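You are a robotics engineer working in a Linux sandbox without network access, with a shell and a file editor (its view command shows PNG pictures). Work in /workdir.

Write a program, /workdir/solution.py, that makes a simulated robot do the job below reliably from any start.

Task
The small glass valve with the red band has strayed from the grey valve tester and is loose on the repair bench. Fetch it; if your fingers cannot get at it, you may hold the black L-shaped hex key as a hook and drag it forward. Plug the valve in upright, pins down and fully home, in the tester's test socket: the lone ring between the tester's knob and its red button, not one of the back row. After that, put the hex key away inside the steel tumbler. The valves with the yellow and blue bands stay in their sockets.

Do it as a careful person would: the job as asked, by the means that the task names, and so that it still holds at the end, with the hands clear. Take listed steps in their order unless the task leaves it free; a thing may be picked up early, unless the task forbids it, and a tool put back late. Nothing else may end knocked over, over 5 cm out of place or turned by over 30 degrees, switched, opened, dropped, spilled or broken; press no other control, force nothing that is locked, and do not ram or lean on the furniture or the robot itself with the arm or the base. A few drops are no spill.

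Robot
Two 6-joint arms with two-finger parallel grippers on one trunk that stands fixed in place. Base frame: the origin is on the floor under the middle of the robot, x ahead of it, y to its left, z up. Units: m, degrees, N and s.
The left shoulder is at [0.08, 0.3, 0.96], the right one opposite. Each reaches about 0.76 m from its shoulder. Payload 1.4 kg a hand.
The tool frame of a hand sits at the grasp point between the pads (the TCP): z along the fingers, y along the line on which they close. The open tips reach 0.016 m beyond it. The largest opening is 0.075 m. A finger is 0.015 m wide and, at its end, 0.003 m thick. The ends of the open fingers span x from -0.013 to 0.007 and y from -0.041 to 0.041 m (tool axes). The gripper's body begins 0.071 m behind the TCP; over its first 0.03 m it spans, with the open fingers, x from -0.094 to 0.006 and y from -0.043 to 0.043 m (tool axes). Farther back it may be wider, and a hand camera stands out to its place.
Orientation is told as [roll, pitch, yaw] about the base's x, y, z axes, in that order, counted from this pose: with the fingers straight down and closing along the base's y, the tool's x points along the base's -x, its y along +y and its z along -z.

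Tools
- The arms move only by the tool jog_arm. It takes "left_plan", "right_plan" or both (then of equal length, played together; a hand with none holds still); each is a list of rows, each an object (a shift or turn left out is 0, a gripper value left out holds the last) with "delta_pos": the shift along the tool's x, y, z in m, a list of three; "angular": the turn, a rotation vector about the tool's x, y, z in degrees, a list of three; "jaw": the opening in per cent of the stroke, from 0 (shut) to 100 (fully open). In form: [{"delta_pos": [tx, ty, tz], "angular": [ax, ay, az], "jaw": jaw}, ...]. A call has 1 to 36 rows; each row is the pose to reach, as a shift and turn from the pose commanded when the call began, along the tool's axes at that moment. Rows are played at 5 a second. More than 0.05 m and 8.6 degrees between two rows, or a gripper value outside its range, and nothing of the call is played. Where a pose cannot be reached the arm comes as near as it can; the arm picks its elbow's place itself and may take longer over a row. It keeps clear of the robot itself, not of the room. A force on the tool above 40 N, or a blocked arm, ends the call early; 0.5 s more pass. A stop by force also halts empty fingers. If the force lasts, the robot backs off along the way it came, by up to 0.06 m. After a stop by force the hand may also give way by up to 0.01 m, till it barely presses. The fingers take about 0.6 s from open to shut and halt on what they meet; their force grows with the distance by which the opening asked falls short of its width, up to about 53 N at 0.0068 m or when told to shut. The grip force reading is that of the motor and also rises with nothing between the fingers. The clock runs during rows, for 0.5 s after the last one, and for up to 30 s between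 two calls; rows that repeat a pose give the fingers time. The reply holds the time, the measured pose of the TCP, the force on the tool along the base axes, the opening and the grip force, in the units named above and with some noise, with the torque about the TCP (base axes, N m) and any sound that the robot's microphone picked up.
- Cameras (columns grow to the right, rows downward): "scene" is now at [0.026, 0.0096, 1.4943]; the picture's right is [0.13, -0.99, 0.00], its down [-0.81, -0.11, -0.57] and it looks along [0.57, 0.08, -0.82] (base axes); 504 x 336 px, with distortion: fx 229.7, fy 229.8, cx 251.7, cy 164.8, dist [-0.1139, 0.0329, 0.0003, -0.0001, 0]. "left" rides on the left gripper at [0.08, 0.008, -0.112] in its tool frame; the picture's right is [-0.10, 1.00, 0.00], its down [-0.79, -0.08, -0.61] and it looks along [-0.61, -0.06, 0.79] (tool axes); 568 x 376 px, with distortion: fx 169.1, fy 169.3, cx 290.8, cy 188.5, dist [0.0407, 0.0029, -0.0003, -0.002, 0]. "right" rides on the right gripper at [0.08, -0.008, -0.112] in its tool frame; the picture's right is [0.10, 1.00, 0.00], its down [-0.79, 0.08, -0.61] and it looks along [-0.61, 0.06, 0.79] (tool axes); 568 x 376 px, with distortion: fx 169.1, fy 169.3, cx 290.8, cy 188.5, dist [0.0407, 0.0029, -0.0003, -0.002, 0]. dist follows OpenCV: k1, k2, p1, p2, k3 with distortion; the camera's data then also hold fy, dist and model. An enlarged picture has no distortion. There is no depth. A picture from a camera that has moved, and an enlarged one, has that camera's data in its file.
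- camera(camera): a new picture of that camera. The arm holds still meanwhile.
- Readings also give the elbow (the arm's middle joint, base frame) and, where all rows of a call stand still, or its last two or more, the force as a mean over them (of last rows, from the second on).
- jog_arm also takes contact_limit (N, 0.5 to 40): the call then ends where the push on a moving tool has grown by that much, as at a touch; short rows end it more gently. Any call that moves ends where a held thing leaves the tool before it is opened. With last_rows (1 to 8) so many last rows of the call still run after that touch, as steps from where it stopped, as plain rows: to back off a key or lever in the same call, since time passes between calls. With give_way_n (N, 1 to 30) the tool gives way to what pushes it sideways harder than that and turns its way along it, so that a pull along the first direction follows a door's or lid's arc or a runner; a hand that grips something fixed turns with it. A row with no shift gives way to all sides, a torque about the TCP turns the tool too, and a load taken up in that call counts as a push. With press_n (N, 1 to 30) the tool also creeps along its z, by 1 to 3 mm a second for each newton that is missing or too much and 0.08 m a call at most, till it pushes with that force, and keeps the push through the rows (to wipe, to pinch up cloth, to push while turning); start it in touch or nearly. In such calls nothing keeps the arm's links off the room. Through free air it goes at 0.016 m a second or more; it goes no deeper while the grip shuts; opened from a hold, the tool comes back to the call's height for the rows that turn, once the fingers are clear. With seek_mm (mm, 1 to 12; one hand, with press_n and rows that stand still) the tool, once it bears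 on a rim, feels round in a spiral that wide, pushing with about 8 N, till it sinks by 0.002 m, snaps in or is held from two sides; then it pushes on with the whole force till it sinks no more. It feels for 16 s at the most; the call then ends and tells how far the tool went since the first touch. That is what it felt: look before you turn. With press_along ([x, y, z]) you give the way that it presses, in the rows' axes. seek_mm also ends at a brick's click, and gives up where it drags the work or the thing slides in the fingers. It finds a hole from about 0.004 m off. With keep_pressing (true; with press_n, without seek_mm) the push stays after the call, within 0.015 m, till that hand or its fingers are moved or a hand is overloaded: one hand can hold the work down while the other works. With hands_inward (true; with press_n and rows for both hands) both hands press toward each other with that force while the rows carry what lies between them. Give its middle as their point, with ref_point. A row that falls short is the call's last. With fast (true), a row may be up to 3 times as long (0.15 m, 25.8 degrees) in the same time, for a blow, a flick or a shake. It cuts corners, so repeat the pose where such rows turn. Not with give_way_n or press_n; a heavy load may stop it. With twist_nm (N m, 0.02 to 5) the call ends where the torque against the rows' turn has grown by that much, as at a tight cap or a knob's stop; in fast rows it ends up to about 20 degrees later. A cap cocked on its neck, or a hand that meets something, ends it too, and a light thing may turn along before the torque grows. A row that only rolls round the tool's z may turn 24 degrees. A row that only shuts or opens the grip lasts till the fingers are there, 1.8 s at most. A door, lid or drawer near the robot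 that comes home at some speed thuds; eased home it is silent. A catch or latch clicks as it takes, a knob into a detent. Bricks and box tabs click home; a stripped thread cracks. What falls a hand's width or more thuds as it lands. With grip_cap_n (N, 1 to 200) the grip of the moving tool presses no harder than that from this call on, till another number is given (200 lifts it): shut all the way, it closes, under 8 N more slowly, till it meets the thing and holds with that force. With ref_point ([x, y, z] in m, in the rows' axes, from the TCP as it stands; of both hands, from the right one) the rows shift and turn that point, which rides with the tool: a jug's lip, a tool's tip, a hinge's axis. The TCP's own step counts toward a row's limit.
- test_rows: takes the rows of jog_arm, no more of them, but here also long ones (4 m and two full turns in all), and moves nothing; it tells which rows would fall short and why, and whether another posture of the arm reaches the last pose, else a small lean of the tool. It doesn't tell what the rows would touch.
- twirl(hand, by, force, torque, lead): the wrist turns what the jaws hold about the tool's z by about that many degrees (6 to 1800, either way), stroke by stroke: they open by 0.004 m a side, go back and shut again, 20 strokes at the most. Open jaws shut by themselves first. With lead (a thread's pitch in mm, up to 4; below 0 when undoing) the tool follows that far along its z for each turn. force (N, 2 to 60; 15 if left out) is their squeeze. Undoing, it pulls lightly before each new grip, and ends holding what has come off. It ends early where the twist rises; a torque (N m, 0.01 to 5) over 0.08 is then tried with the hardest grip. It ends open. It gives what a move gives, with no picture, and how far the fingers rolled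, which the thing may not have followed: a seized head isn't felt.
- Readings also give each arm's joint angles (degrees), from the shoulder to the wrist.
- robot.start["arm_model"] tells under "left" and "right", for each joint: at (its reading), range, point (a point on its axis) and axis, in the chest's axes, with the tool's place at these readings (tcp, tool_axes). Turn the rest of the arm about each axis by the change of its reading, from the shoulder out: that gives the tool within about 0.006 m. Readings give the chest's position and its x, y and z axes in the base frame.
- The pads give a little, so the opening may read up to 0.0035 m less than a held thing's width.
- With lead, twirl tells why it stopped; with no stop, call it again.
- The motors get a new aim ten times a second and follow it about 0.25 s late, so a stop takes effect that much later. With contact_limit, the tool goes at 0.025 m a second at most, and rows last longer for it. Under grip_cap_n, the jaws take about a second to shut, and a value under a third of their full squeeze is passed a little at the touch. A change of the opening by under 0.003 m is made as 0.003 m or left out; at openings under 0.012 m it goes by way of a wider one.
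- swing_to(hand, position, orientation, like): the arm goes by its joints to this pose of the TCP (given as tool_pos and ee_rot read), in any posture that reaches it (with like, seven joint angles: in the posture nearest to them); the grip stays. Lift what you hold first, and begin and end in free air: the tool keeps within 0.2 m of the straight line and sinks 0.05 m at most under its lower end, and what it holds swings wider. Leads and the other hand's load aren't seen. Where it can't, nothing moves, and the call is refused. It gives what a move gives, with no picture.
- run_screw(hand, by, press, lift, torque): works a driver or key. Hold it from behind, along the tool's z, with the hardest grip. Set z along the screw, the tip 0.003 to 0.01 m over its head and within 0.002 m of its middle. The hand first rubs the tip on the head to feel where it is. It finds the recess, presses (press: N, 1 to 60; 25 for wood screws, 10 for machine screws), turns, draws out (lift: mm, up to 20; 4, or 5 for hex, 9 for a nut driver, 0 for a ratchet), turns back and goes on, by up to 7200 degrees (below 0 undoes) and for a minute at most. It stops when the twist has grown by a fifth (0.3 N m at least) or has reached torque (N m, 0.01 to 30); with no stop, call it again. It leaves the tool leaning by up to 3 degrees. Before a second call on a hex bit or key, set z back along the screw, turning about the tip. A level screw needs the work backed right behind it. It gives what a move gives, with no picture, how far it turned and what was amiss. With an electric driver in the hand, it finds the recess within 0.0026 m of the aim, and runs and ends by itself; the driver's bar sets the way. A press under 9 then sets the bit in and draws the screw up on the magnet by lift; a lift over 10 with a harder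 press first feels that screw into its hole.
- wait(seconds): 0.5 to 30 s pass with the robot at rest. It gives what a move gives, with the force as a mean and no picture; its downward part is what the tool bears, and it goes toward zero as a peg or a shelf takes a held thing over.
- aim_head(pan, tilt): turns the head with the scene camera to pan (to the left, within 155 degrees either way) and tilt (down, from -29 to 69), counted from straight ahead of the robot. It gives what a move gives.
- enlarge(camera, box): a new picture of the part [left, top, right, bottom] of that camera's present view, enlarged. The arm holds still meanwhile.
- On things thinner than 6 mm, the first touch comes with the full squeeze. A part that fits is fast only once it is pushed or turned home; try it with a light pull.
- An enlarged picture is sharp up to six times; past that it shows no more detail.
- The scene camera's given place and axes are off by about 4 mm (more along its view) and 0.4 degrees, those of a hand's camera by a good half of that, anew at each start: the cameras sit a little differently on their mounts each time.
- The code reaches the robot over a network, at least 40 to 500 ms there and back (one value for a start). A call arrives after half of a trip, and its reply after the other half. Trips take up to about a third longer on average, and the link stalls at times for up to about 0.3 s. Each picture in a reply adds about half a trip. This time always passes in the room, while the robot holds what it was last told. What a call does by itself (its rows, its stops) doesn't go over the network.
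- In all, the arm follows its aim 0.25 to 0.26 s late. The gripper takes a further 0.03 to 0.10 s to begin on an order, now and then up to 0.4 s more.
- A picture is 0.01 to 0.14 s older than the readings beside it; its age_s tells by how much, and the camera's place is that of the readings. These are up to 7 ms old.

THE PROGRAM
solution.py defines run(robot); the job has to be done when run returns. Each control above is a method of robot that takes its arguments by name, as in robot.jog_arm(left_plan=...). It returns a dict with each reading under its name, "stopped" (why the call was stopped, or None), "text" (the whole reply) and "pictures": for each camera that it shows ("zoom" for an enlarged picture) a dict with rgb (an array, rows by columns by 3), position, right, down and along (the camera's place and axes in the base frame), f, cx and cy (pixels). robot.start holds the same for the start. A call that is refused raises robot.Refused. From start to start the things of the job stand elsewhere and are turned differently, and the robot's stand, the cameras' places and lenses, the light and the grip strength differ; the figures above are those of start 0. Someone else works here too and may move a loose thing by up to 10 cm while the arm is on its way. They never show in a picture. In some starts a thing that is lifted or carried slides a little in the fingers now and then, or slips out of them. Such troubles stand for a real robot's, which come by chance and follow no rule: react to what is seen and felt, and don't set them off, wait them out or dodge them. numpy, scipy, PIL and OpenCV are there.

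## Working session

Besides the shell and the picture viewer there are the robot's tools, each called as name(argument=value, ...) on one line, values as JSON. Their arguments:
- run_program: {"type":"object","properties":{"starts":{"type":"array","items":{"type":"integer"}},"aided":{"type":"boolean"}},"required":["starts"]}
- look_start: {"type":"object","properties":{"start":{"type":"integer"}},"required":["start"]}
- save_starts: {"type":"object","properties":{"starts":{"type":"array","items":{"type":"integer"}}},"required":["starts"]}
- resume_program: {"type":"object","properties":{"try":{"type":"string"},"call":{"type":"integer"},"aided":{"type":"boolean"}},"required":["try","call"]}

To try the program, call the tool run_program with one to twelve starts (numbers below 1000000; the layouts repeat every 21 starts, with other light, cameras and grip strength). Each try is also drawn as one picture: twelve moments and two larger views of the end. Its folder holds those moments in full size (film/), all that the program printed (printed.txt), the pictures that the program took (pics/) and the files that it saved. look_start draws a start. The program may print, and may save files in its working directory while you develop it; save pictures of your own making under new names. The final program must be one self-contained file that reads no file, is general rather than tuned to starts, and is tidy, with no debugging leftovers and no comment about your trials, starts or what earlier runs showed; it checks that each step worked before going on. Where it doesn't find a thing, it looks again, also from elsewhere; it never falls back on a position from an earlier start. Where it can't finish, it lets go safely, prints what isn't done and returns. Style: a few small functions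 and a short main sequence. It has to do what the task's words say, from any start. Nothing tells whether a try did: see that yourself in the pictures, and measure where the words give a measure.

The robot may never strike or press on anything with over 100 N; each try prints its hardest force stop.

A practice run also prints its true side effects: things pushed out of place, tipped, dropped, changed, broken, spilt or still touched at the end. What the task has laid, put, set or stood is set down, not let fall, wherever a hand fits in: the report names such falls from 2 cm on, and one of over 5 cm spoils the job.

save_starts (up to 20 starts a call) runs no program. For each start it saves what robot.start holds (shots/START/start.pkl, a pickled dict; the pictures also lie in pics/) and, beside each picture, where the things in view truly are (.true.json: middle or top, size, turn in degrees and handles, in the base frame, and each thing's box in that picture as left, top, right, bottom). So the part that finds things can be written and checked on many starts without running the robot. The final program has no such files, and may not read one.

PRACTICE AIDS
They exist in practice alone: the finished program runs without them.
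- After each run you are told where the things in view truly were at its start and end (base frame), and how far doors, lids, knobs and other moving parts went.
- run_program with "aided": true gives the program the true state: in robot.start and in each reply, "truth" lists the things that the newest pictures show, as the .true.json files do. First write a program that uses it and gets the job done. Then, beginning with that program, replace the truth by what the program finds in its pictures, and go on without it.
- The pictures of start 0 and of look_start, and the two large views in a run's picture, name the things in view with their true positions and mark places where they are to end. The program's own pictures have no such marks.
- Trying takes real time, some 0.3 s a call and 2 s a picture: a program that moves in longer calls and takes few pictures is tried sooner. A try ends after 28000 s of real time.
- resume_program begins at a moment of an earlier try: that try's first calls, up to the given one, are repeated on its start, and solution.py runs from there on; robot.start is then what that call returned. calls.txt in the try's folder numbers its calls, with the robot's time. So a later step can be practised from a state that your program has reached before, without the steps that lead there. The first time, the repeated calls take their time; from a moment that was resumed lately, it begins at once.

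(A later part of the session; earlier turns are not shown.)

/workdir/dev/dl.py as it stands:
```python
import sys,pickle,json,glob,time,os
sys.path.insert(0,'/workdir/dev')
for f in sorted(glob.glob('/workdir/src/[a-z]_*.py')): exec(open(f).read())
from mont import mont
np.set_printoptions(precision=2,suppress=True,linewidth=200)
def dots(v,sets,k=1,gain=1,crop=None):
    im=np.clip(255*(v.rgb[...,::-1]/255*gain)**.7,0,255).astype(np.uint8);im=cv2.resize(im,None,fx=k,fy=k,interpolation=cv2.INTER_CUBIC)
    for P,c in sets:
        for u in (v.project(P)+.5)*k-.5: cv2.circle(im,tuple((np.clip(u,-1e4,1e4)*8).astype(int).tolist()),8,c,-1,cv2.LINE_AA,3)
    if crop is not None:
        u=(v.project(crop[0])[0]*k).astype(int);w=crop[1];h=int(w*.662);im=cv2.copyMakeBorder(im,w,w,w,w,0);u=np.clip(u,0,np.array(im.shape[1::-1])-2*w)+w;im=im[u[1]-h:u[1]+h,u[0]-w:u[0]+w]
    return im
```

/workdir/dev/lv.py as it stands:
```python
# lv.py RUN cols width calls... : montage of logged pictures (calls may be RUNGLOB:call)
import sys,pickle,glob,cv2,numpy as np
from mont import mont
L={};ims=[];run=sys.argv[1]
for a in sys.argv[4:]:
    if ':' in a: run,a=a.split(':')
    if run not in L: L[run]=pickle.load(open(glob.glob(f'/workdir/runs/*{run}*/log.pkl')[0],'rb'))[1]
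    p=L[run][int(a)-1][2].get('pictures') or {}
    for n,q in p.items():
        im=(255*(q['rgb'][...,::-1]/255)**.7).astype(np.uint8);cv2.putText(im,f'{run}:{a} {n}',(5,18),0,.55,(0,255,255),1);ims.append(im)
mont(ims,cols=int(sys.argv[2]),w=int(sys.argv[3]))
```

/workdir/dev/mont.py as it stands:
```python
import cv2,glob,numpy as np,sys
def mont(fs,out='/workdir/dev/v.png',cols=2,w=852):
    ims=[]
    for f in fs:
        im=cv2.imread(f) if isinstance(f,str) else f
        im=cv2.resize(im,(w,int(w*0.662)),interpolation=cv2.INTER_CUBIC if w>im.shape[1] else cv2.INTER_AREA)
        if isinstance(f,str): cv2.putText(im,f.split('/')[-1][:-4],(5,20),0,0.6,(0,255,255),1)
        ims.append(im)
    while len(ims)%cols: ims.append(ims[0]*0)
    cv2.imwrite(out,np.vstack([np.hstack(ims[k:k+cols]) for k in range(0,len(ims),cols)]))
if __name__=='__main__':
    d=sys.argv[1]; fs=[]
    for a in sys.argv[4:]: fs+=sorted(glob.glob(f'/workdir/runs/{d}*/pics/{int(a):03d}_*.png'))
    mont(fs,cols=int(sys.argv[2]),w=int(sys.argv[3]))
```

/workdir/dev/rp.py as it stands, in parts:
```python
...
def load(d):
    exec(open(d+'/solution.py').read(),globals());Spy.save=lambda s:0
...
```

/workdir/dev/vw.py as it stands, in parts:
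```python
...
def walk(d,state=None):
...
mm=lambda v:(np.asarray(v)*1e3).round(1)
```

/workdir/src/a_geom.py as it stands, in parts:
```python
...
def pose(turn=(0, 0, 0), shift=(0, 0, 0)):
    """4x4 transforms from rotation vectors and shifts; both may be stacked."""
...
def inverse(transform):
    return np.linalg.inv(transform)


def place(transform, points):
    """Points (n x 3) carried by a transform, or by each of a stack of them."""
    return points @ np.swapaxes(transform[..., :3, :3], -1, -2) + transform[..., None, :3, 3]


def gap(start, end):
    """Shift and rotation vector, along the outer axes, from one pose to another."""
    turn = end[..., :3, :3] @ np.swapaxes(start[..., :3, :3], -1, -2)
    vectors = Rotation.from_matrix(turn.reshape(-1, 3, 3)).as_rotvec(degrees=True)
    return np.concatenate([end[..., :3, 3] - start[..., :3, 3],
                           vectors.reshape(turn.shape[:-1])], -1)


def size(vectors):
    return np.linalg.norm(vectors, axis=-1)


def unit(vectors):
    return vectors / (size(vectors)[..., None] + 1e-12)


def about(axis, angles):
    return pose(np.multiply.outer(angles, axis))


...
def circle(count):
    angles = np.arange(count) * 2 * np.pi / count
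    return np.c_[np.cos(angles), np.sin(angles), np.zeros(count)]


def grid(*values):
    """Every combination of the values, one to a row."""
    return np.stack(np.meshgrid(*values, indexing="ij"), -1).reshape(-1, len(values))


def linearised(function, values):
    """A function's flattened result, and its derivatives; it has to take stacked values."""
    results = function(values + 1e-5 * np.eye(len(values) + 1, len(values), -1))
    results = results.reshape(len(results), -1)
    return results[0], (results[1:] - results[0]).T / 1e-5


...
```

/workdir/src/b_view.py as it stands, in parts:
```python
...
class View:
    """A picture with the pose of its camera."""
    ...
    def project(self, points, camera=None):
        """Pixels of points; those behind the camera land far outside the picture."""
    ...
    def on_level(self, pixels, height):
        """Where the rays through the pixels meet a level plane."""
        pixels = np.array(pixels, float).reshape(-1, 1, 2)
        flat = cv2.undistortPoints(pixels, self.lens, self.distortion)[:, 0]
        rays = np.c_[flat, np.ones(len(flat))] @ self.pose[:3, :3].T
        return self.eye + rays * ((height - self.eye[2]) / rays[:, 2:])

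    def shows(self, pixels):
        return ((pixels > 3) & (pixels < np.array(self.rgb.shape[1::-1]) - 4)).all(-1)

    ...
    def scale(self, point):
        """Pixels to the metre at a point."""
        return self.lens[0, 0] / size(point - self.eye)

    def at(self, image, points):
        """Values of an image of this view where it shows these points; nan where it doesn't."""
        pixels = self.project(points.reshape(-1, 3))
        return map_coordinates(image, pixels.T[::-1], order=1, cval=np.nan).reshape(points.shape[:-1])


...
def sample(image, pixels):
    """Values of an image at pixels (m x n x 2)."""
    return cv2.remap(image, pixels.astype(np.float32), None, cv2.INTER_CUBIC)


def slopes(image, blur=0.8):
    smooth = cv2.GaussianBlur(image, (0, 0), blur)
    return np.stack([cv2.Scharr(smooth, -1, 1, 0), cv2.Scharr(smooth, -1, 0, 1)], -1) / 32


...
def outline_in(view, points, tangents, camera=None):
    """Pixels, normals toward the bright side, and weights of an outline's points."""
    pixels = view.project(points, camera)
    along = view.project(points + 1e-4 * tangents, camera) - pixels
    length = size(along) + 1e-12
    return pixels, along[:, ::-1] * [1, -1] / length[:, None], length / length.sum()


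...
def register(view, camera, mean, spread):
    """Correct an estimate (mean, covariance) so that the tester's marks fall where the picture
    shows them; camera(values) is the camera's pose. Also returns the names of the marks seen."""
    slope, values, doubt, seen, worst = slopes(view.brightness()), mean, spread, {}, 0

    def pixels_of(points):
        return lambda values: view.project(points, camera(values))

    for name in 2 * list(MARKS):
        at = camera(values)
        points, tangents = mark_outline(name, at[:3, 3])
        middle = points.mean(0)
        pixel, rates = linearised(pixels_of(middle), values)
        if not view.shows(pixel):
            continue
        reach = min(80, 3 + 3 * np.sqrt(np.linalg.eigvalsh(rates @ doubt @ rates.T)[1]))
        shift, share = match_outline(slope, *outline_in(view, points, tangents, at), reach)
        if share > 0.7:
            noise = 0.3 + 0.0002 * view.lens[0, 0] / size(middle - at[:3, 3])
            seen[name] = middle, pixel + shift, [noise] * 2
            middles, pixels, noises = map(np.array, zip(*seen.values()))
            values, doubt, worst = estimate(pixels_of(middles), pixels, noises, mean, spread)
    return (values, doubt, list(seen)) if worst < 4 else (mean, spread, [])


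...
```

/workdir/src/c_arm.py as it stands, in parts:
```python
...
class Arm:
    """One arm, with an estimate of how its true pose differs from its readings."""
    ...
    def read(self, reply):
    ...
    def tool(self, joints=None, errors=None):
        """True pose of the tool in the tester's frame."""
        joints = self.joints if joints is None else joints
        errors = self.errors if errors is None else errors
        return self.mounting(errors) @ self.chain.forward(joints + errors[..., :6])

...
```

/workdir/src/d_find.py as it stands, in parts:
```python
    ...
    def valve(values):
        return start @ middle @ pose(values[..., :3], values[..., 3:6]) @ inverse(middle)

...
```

run_program(starts=[11,4], aided=true)

```text
start 11: the program ran to its end; ended at 122 s after 63 calls; force stops 0; side effects: none; picture: runs/022_start11/film.png
truly, at the start (base frame, m): banded valve middle [0.7, 0.12, 0.853], turned 0.0 degrees; valve tester test socket middle [0.626, -0.14, 0.892], turned -90.0 degrees; hex key middle [0.502, 0.075, 0.822], turned 68.0 degrees; steel tumbler middle [0.527, -0.252, 0.864], turned 139.0 degrees; small parts drawer middle [0.636, 0.3, 0.716], slid to 0.0 (shut 0.0, open 0.3); pickup winder crank middle [0.548, -0.57, 0.895], turned to 0.0 degrees (shut 0.0, open 360.0); string drawer middle [0.636, -0.2, 0.716], slid to 0.0 (shut 0.0, open 0.3); turns counter reset button middle [0.608, -0.54, 0.944], slid to -0.0 (shut 0.0, open 0.003); iron cord middle [0.667, 0.472, 0.826]; heater voltage knob middle [0.626, -0.045, 0.899], turned to 0.0 degrees (shut 0.0, open 120.0); soldering iron middle [0.781, 0.33, 0.863], turned -90.0 degrees; soldering iron stand middle [0.756, 0.33, 0.846], turned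 -90.0 degrees; solder reel middle [0.766, 0.22, 0.834], turned 0.0 degrees; banded valve middle [0.741, -0.12, 0.918], turned -90.0 degrees; banded valve middle [0.741, -0.07, 0.918], turned -90.0 degrees
truly, at the end (base frame, m): banded valve middle [0.7, 0.12, 0.853], turned 0.0 degrees; valve tester test socket middle [0.626, -0.14, 0.892], turned -90.0 degrees; hex key middle [0.502, 0.075, 0.822], turned 68.0 degrees; steel tumbler middle [0.527, -0.252, 0.864], turned 139.0 degrees; solder reel middle [0.766, 0.22, 0.834], turned 0.0 degrees; extractor power switch middle [0.868, 0.095, 0.861], turned to -7.0 degrees (shut -7.0, open 7.0); heater voltage knob middle [0.626, -0.045, 0.899], turned to 0.0 degrees (shut 0.0, open 120.0); banded valve middle [0.741, -0.07, 0.918], turned -90.0 degrees; extractor fan middle [0.914, 0.14, 0.935], turned to -0.0 degrees (shut 0.0, open 360.0); soldering iron middle [0.781, 0.33, 0.863], turned -90.0 degrees; fume extractor middle [0.906, 0.14, 0.917], turned -90.0 degrees; soldering iron stand middle [0.756, 0.33, 0.846], turned -90.0 degrees; supply power switch middle [0.9, -0.015, 0.952], turned to -7.0 degrees (shut -7.0, open 7.0); banded valve middle [0.741, -0.12, 0.918], turned -90.0 degrees; small parts drawer middle [0.636, 0.3, 0.716], slid to 0.0 (shut 0.0, open 0.3); supply voltage knob middle [0.897, -0.09, 0.944], turned to 0.0 degrees (shut 0.0, open 210.0)
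truly, parts that move: small parts drawer slides from 0 (shut) to 300 (open) mm: 0 at the start, 0 to 0 on the way, 0 at the end; pickup winder crank turns from 0 (shut) to 360 (open) degrees: 0 at the start, 0 to 0 on the way, 0 at the end; string drawer slides from 0 (shut) to 300 (open) mm: 0 at the start, 0 to 0 on the way, 0 at the end; turns counter reset button slides from 0 (shut) to 3 (open) mm: -0 at the start, -0 to -0 on the way, -0 at the end; heater voltage knob turns from 0 (shut) to 120 (open) degrees: 0 at the start, 0 to 0 on the way, 0 at the end; extractor power switch turns from -7 (shut) to 7 (open) degrees: -7 at the start, -7 to -7 on the way, -7 at the end; supply voltage knob turns from 0 (shut) to 210 (open) degrees: 0 at the start, 0 to 0 on the way, 0 at the end; extractor fan turns from 0 (shut) to 360 (open) degrees: -0 at the start, -0 to -0 on the way, -0 at the end
Trying again, as no hand gets at the valve.
Trying again, as no hand gets at the valve.
Trying again, as no hand gets at the valve.
Not done: plugging the valve in and putting the key away, as no hand gets at the valve.

start 4: the program ran to its end; ended at 667 s after 336 calls; force stops 0; side effects: none; picture: runs/022_start4/film.png
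truly, at the start (base frame, m): banded valve middle [0.269, 0.792, 0.853], turned 45.0 degrees; hex key middle [0.141, 0.653, 0.822], turned 123.0 degrees; steel tumbler middle [0.553, 0.294, 0.864], turned 57.0 degrees; shorts test button middle [0.499, 0.45, 0.894], slid to -0.0 (shut 0.0, open 0.003); emission test button middle [0.46, 0.489, 0.894], slid to -0.0 (shut 0.0, open 0.003); pickup winder crank middle [0.649, 0.196, 0.895], turned to 0.0 degrees (shut 0.0, open 360.0); string drawer middle [0.45, 0.521, 0.716], slid to 0.0 (shut 0.0, open 0.3); emission meter needle middle [0.531, 0.563, 0.894], turned to -0.0 degrees (shut 0.0, open 80.0); banded valve middle [0.432, 0.687, 0.918], turned -45.0 degrees
truly, at the end (base frame, m): banded valve middle [0.269, 0.792, 0.853], turned 45.0 degrees; valve tester test socket middle [0.4, 0.556, 0.892], turned -45.0 degrees; hex key middle [0.141, 0.653, 0.822], turned 123.0 degrees; steel tumbler middle [0.553, 0.294, 0.864], turned 57.0 degrees; extractor fan middle [0.406, 0.957, 0.935], turned to -0.0 degrees (shut 0.0, open 360.0); extractor power switch middle [0.405, 0.893, 0.861], turned to -7.0 degrees (shut -7.0, open 7.0); fume extractor middle [0.4, 0.952, 0.917], turned -45.0 degrees; solder reel middle [0.245, 0.909, 0.834], turned 45.0 degrees; supply power switch middle [0.506, 0.838, 0.952], turned to -7.0 degrees (shut -7.0, open 7.0); banded valve middle [0.432, 0.687, 0.918], turned -45.0 degrees; soldering iron middle [0.177, 0.998, 0.863], turned -45.0 degrees; supply voltage knob middle [0.556, 0.782, 0.944], turned to 0.0 degrees (shut 0.0, open 210.0); soldering iron stand middle [0.16, 0.98, 0.846], turned -45.0 degrees; heater voltage knob middle [0.333, 0.623, 0.899], turned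 to 0.0 degrees (shut 0.0, open 120.0); banded valve middle [0.467, 0.651, 0.918], turned -45.0 degrees; current limit knob middle [0.606, 0.733, 0.948], turned to 135.0 degrees (shut 0.0, open 270.0)
truly, parts that move: shorts test button slides from 0 (shut) to 3 (open) mm: -0 at the start, -0 to -0 on the way, -0 at the end; emission test button slides from 0 (shut) to 3 (open) mm: -0 at the start, -0 to -0 on the way, -0 at the end; pickup winder crank turns from 0 (shut) to 360 (open) degrees: 0 at the start, 0 to 0 on the way, 0 at the end; string drawer slides from 0 (shut) to 300 (open) mm: 0 at the start, 0 to 0 on the way, 0 at the end; emission meter needle turns from 0 (shut) to 80 (open) degrees: -0 at the start, -0 to -0 on the way, -0 at the end; crimping lever turns from -50 (shut) to 3 (open) degrees: -50 at the start, -50 to -50 on the way, -50 at the end; dummy load switch turns from -7 (shut) to 7 (open) degrees: -7 at the start, -7 to -7 on the way, -7 at the end; heater voltage knob turns from 0 (shut) to 120 (open) degrees: 0 at the start, 0 to 0 on the way, 0 at the end
Trying again, as the valve could not be picked up.
Trying again, as no hand gets at the valve.
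Trying again, as the valve could not be picked up.
Not done: plugging the valve in and putting the key away, as the valve could not be picked up.
```

```bash
cd /workdir; python3 dev/rp.py '022_start11' 2>&1 | cut -c1-150 | head -12; python3 dev/rp.py '022_start4' 2>&1 | cut -c1-150 | head -32
```

```text
== 022_start11 63 calls
9 tum 0.81 [ -98. -112.] [ -99 -112  -26] yaw139 tilt0
10 tum 0.79 [ -98. -112.] [ -99 -112  -26] yaw139 tilt0
12 body 0.88 [ 75.  259.4 -37. ] [ 74 260 -37] yaw0 tilt0
13 body 0.87 [ 74.2 260.  -37. ] [ 74 260 -37] yaw0 tilt0
13 plan valve left hold 17 [-35.  45.]
25 cal left None [-0.2  0.5 -0.   3.4 -0.4  2.9  0.4 -0.1  0. ] [16.  6.  7.]
29 body 0.72 [123.8 338.2 -37. ] [ 74 260 -37] yaw0 tilt0
30 body 0.72 [125.9 338.6 -37. ] [ 74 260 -37] yaw0 tilt0
Trying again, as no hand gets at the valve.
35 body 0.89 [ 75.  260.2 -37. ] [ 74 260 -37] yaw0 tilt0
36 body 0.85 [ 74.4 260.  -37. ] [ 74 260 -37] yaw0 tilt0
== 022_start4 336 calls
12 tum 0.55 [ -76. -292.] [ -77 -293  -26] yaw57 tilt0
13 tum 0.82 [ -76. -293.] [ -77 -293  -26] yaw57 tilt0
15 body 0.80 [ 74.2 260.5 -37. ] [ 74 260 -37] yaw45 tilt0
16 body 0.85 [ 73.8 261.2 -37. ] [ 74 260 -37] yaw45 tilt0
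16 plan valve left hold 10 None
28 cal left None [-0.8  0.2 -1.2 -2.4 -2.6  4.4  0.  -0.6  0.2] [-15.   3.  -4.]
32 body 0.71 [174.5 212.1 -37. ] [ 74 260 -37] yaw45 tilt0
33 body 0.69 [172.7 218.  -37. ] [ 74 260 -37] yaw45 tilt0
33 plan valve left hold 11 None
37 body 0.66 [189.1 215.1 -37. ] [ 74 260 -37] yaw45 tilt0
38 body 0.68 [187.9 216.1 -37. ] [ 74 260 -37] yaw45 tilt0
38 plan valve left hold 11 None
51 body 0.86 [ 74.2 260.5 -37. ] [ 74 260 -37] yaw45 tilt0
52 body 0.85 [ 74.2 260.8 -37. ] [ 74 260 -37] yaw45 tilt0
52 plan valve left hold 10 None
56 body 0.67 [154.4 213.2 -37. ] [ 74 260 -37] yaw45 tilt0
57 body 0.69 [153.5 217.2 -37. ] [ 74 260 -37] yaw45 tilt0
57 plan valve left hold 8 None
70 body 0.85 [ 74.2 260.5 -37. ] [ 74 260 -37] yaw45 tilt0
71 body 0.83 [ 74.4 260.7 -37. ] [ 74 260 -37] yaw45 tilt0
71 plan valve left hold 10 None
75 body 0.70 [160.5 212.9 -37. ] [ 74 260 -37] yaw45 tilt0
76 body 0.71 [159.8 218.4 -37. ] [ 74 260 -37] yaw45 tilt0
76 plan valve left hold 8 None
89 body 0.81 [ 74.2 260.5 -37. ] [ 74 260 -37] yaw45 tilt0
90 body 0.82 [ 73.8 261.2 -37. ] [ 74 260 -37] yaw45 tilt0
90 plan valve left hold 10 None
94 body 0.68 [162.5 215.5 -37. ] [ 74 260 -37] yaw45 tilt0
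95 body 0.70 [158.5 220.8 -37. ] [ 74 260 -37] yaw45 tilt0
95 plan valve left hold 8 None
108 body 0.82 [ 74.2 260.5 -37. ] [ 74 260 -37] yaw45 tilt0
```

```bash
cd /workdir; python3 dev/lv.py 022_start11 3 600 28 29 30 022_start4:31 32 33
```

```text
(no output)
```

View /workdir/dev/v.png

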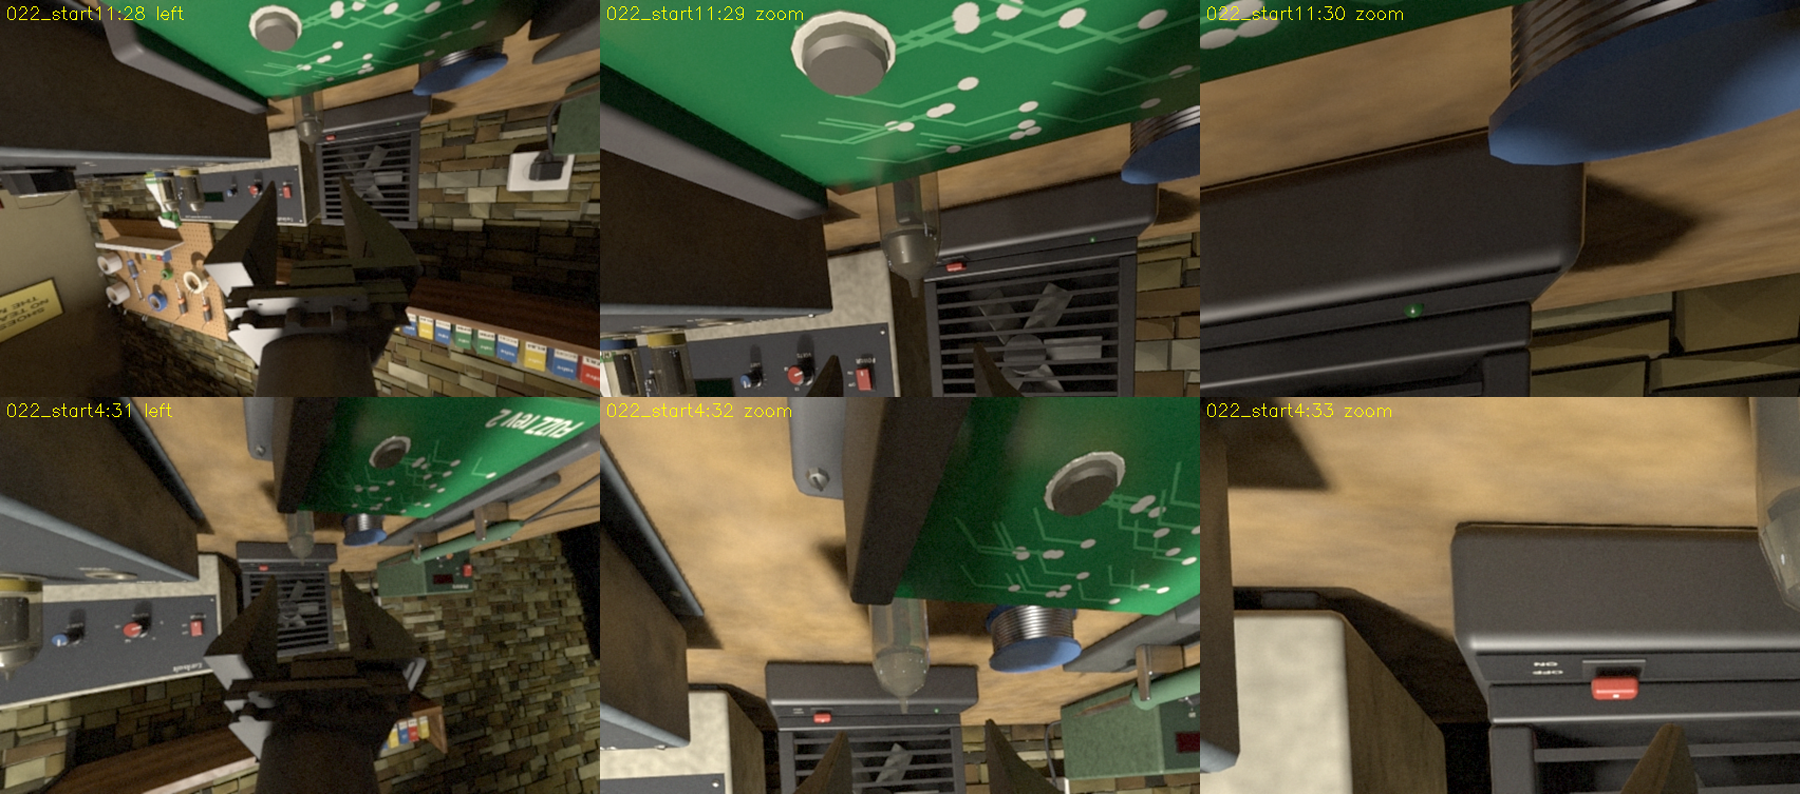

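```bash
cd /workdir; cat > dev/mkv.py <<'E'
# cache of zooms (and whole hand views) with the valve's true place
exec(open('/workdir/dev/vw.py').read())
out=[]
for d in sys.argv[2:]:
    for i,tag,v,tr,a in walk(d):
        if 'valve' in tr and '*' in tag and not(a and a.opening<.02):
            out.append((d,i,tag,v.picture,v.pose,tr['valve'][0],tr['valve'][1]['tilt'],tr['valve'][2]))
pickle.dump(out,open(f'/workdir/dev/{sys.argv[1]}.pkl','wb'))
E
python3 dev/mkv.py v22 022_start11 022_start4; cat > dev/t18.py <<'E'
exec(open('/workdir/dev/dl.py').read())
O=pickle.load(open('/workdir/dev/v22.pkl','rb'));ims=[]
L=[o for o in O if o[2]=='left*' and View(o[3],o[4]).shows(View(o[3],o[4]).project(o[5]+.02*Z))[0]]
print([(o[0][4:],o[1],(o[4][:3,3]*1e3).round().astype(int).tolist()) for o in L][:14])
for o in [L[i] for i in(0,1,4,5,6,7)]:
    v=View(o[3],o[4]);k=300/(.03*v.scale(o[5]));f=o[5]-.033*Z
    c=f+.056*Z;t=unit(v.eye-c);s=unit(np.cross(Z,t));u=np.cross(t,s);C=circle(24)
    im=dots(v,[(f+C*.0089+.0515*Z,(0,255,0)),(c+.0093*(C[:,:1]*s+C[:,1:2]*u),(0,0,255))],k=k,gain=2,crop=(o[5][None]+.018*Z,300)).copy();ims.append(im)
mont(ims,cols=3,w=600)
E
python3 dev/t18.py
```

```text
[('start11', 29, [-59, 309, 15]), ('start11', 40, [-46, 308, 26]), ('start11', 41, [-47, 308, 26]), ('start11', 51, [-47, 302, 26]), ('start11', 62, [-56, 310, 11]), ('start4', 32, [-58, 227, 35]), ('start4', 56, [-58, 227, 33]), ('start4', 75, [-57, 227, 35]), ('start4', 94, [-58, 229, 32]), ('start4', 113, [-58, 229, 32]), ('start4', 114, [-58, 229, 32]), ('start4', 123, [-59, 228, 32]), ('start4', 124, [-59, 228, 32]), ('start4', 142, [-56, 229, 34])]
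```

View /workdir/dev/v.png

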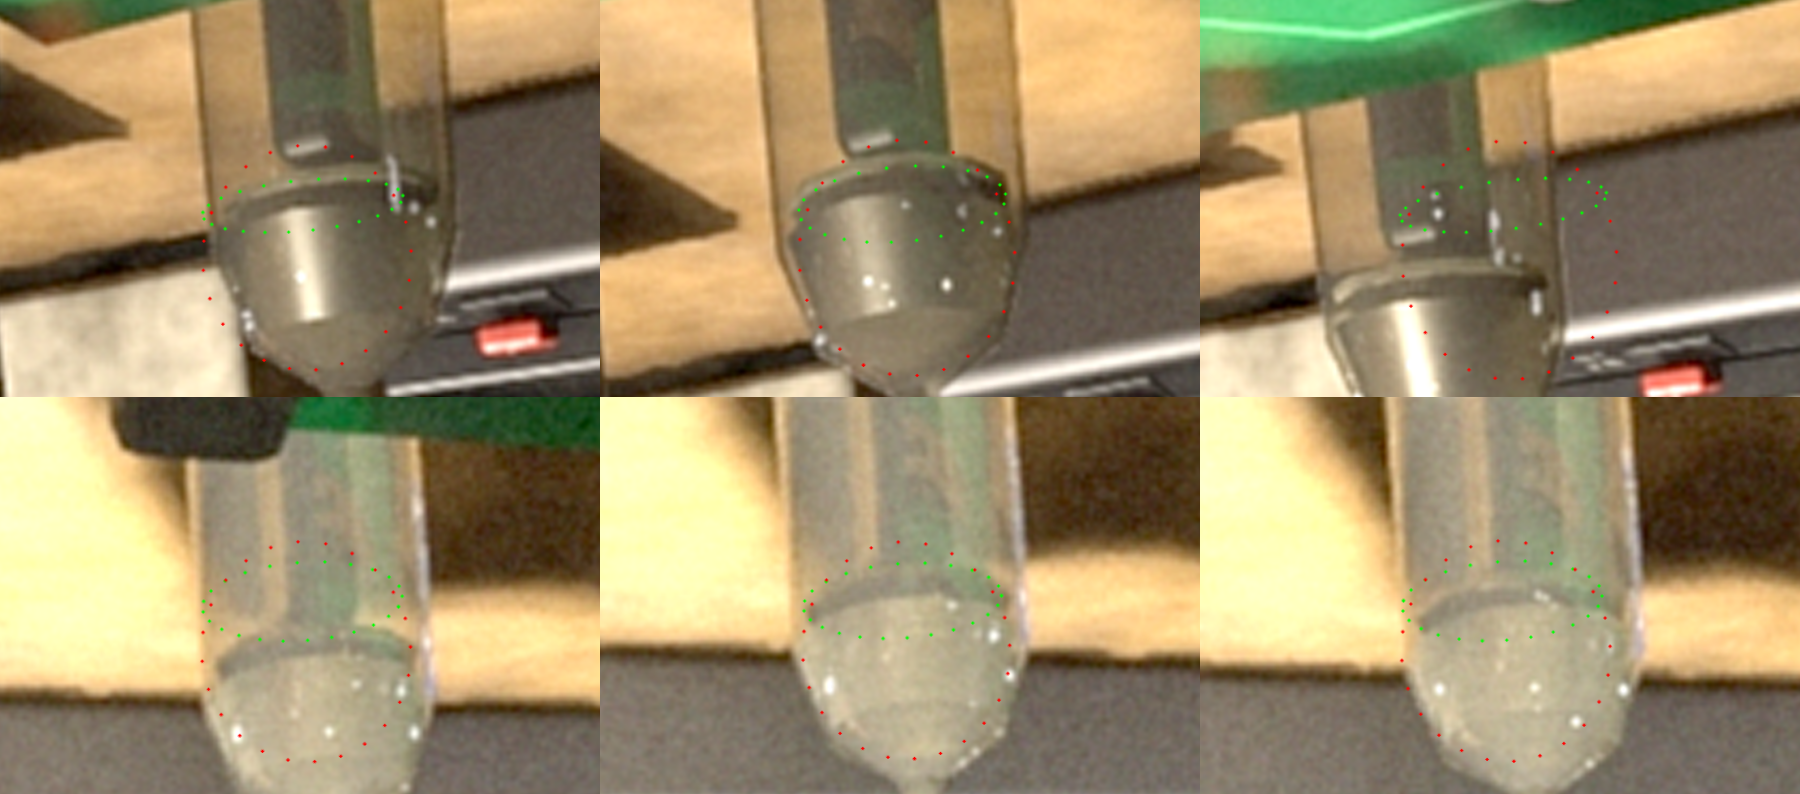

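```bash
cd /workdir; cat > dev/t19.py <<'E'
exec(open('/workdir/dev/vw.py').read())
_c=Arm.correct
def c(a,v):
    t=a.tool();r=_c(a,v);a.moved=gap(t,a.tool());return r
Arm.correct=c
for d in sys.argv[2:]:
    n=0
    for i,tag,v,tr,a in walk(d):
        if a and '*' not in tag:
            n+=1
            if n<=int(sys.argv[1]): print(d[4:],i,mm(v.eye).round(),a.marks_seen,mm(a.moved[:3]),a.moved[3:].round(1),'sd',mm(np.sqrt(np.diag((lambda J:J@a.spread@J.T)(linearised(lambda e:a.tool(errors=e)[...,:3,3],a.errors)[1])))))
E
python3 dev/t19.py 10 022_start11 022_start4
```

```text
start11 15 [-230.  237.  168.] ['meter', 'button', 'knob', 'socket'] [ 0.7 10.6 -8.3] [0.7 4.2 2.1] sd [4.8 3.1 3.9]
start11 17 [-27. 280. 202.] ['meter', 'button', 'knob', 'socket', 'spare'] [ 3.4 -1.8  0.7] [ 0.   0.3 -0.3] sd [2.1 1.7 2.6]
start11 19 [-226.   22.  200.] ['meter', 'button', 'knob', 'socket', 'spare'] [-0.8 -1.8  0.3] [-0.2  0.  -0. ] sd [1.6 1.2 2.2]
start11 21 [-230.  197.  254.] ['meter', 'button', 'knob', 'socket', 'spare'] [-1.7 -0.1  1. ] [ 0.1 -0.   0. ] sd [1.5 1.6 2.1]
start11 23 [-234.  148.  195.] ['meter', 'button', 'knob', 'socket'] [0.  1.  0.1] [-0.   0.   0.1] sd [1.4 1.3 2.1]
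start11 25 [-138.  293.  176.] ['meter', 'button', 'knob', 'socket', 'spare'] [1.3 1.1 0.4] [-0.  -0.1  0.2] sd [1.1 1.1 1.9]
start11 28 [-58. 309.  15.] ['knob'] [-4.4  0.1 -3. ] [-0.1  0.3  0.3] sd [2.1 2.2 1.6]
start11 39 [-46. 308.  26.] [] [0. 0. 0.] [0. 0. 0.] sd [2.  2.4 1.8]
start11 50 [-47. 302.  26.] ['spare'] [ 4.6 -6.2  5.1] [-0.  -0.9 -0.3] sd [1.8 1.4 1.5]
start11 61 [-56. 310.  11.] ['knob', 'spare'] [ 3.  -2.4 -2. ] [ 0.8 -0.6 -0.1] sd [1.5 1.1 1.3]
start4 18 [-181.   73.  217.] ['meter', 'spare', 'knob'] [-3.1  8.8 13.3] [-5.2 -3.9  2.4] sd [2.8 3.1 3.3]
start4 20 [ -13. -103.  249.] ['meter', 'button', 'socket'] [ 0.5 -0.7 -4.7] [ 0.3 -0.2 -0.1] sd [2.2 2.2 2.5]
start4 22 [-184.  184.  208.] ['meter', 'button', 'knob', 'socket'] [ 0.4 -0.2  1.5] [-0.1  0.1 -0. ] sd [2. 1. 3.]
start4 24 [-55. 236. 217.] ['button', 'knob', 'socket', 'spare'] [ 3.5 -1.8  1.2] [-0.2 -0.  -0. ] sd [1.2 0.9 2.4]
start4 26 [-212. -108.  219.] ['meter', 'button', 'knob', 'socket'] [-0.2 -0.4  0.5] [ 0.1 -0.   0.1] sd [1.8 1.  1.6]
start4 28 [-160. -108.  218.] ['meter', 'button', 'knob', 'socket', 'spare'] [-0.   1.3 -1.3] [-0.2  0.3  0.1] sd [1.1 0.8 2.1]
start4 31 [-58. 227.  35.] [] [0. 0. 0.] [0. 0. 0.] sd [3.1 1.3 2.5]
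start4 36 [ 27. 226.  44.] ['spare'] [-2.4 -0.8 -4.2] [-0.1  0.5  0.1] sd [1.9 1.5 1.8]
start4 41 [ 46. 225.  50.] [] [0. 0. 0.] [0. 0. 0.] sd [1.8 1.8 2. ]
start4 44 [ 85. 100. 164.] [] [0. 0. 0.] [0. 0. 0.] sd [1.7 1.9 2.1]
```

```bash
cd /workdir; python3 - <<'E'
s=open('src/b_view.py').read()
s=s.replace('''        if not view.shows(pixel):
            continue''','''        if not view.shows(pixel) or unit(at[:3, 3] - middle)[2] < 0.3:      # too flat a view misleads
            continue''')
open('src/b_view.py','w').write(s)
E
python3 dev/mkv.py v22 022_start11 022_start4; cat > dev/t20.py <<'E'
exec(open('/workdir/dev/dl.py').read())
mm=lambda v:(np.asarray(v)*1e3).round(1)
O=pickle.load(open('/workdir/dev/v22.pkl','rb'));ims=[]
L=[o for o in O if o[2]=='left*' and View(o[3],o[4]).shows(View(o[3],o[4]).project(o[5]+np.array([[0,-.012,.03],[0,.012,0]]))).all() and size(o[4][:3,3]-o[5])<.17]
def glass_outline(eye):
    toward=unit(eye-.056*Z);side=unit(np.cross(Z,toward));up=np.cross(toward,side)
    a=np.radians(np.r_[[-90]*6,np.linspace(-75,75,10),[90]*6])[:,None];n=np.cos(a)*up+np.sin(a)*side
    z=np.r_[np.linspace(.036,.054,6),[.0565]*10,np.linspace(.036,.054,6)]
    return .0105*n+np.outer(z,Z),np.cross(n,toward)
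def match(v,valve,reach):
    sc=v.scale(valve[:3,3]+.05*Z);P,T=glass_outline(place(inverse(valve),v.eye[None])[0])
    px,n,w=outline_in(v,place(valve,P),T@valve[:3,:3].T)
    st=np.arange(-reach,reach,.0003)*sc;sh=grid(st,st)
    G=[sample(slopes(np.log(v.rgb[...,c]+10),BL*sc),px+sh[:,None]) for c in(0,2)]
    ac=sum((g*n).sum(-1)**2 for g in G);al=sum(size(g)**2 for g in G)
    e=(2*ac-al)/(al+(EPS/sc)**2)
    parts=np.stack([e[:,a:b].mean(-1) for a,b in((0,6),(6,11),(11,16),(16,22))],-1)
    s=(parts.min(-1)+parts.mean(-1))/2;b=np.argmax(s)
    return sh[b]/sc,s[b],parts[b],px+sh[b]
rng=np.random.default_rng(0)
for BL,EPS in((.0004,60),(.0006,40),(.0006,80),(.0009,60)):
    T=[];F=[];R=[]
    for o in L:
        v=View(o[3],o[4]);f=o[5]-.033*Z;r=match(v,pose(shift=f),.010);T.append(r[1])
        if BL==.0006 and EPS==40 and len(ims)<6 and len(T) in(1,2,4,5,6,9):
            print(o[0],o[1],mm(r[0]),r[2]);k=300/(.03*v.scale(o[5]));ims.append(dots(v,[(v.on_level(r[3],-.2) if 0 else v.eye+(np.c_[(r[3]-v.lens[:2,2])/v.lens[0,0],np.ones(22)]@v.pose[:3,:3].T),(0,255,0))],k=k,gain=1.5,crop=(o[5][None]+.018*Z,300)).copy())
        for _ in range(3):
            a=rng.uniform(0,360);g=f+about(Z,a)[:3,0]*rng.uniform(.03,.06)
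            if v.shows(v.project(g+.05*Z))[0]: F.append(match(v,pose(shift=g),.010)[1])
        R.append([match(v,pose(shift=f+d*unit((f-v.eye)*[1,1,0])),.010)[1] for d in(-.03,-.015,.015,.03)])
    print(BL,EPS,len(T),'true',np.percentile(T,[0,25,50,100]),'false',np.percentile(F,[50,90,100]),'radial',np.max(R,0))
mont(ims,cols=3,w=600)
E
python3 dev/t20.py
```

```text
0.0004 60 21 true [0.61 0.71 0.75 0.83] false [0.26 0.38 0.47] radial [0.47 0.49 0.83 0.55]
022_start11 29 [4.7 3.8] [0.57 0.48 0.64 0.59]
022_start11 40 [2.3 2.9] [0.64 0.67 0.7  0.96]
022_start11 62 [1.1 4.1] [0.93 0.68 0.64 0.61]
022_start4 32 [1.4 4.1] [0.79 0.62 0.88 0.61]
022_start4 56 [ 0.8 -0.1] [0.84 0.7  0.85 0.76]
022_start4 113 [2.3 0.8] [0.86 0.79 0.84 0.82]
0.0006 40 21 true [0.53 0.74 0.78 0.83] false [0.22 0.4  0.51] radial [0.48 0.53 0.87 0.61]
0.0006 80 21 true [0.45 0.66 0.74 0.8 ] false [0.2  0.34 0.42] radial [0.38 0.47 0.79 0.46]
0.0009 60 21 true [0.42 0.68 0.73 0.78] false [0.16 0.32 0.44] radial [0.38 0.53 0.71 0.54]
```

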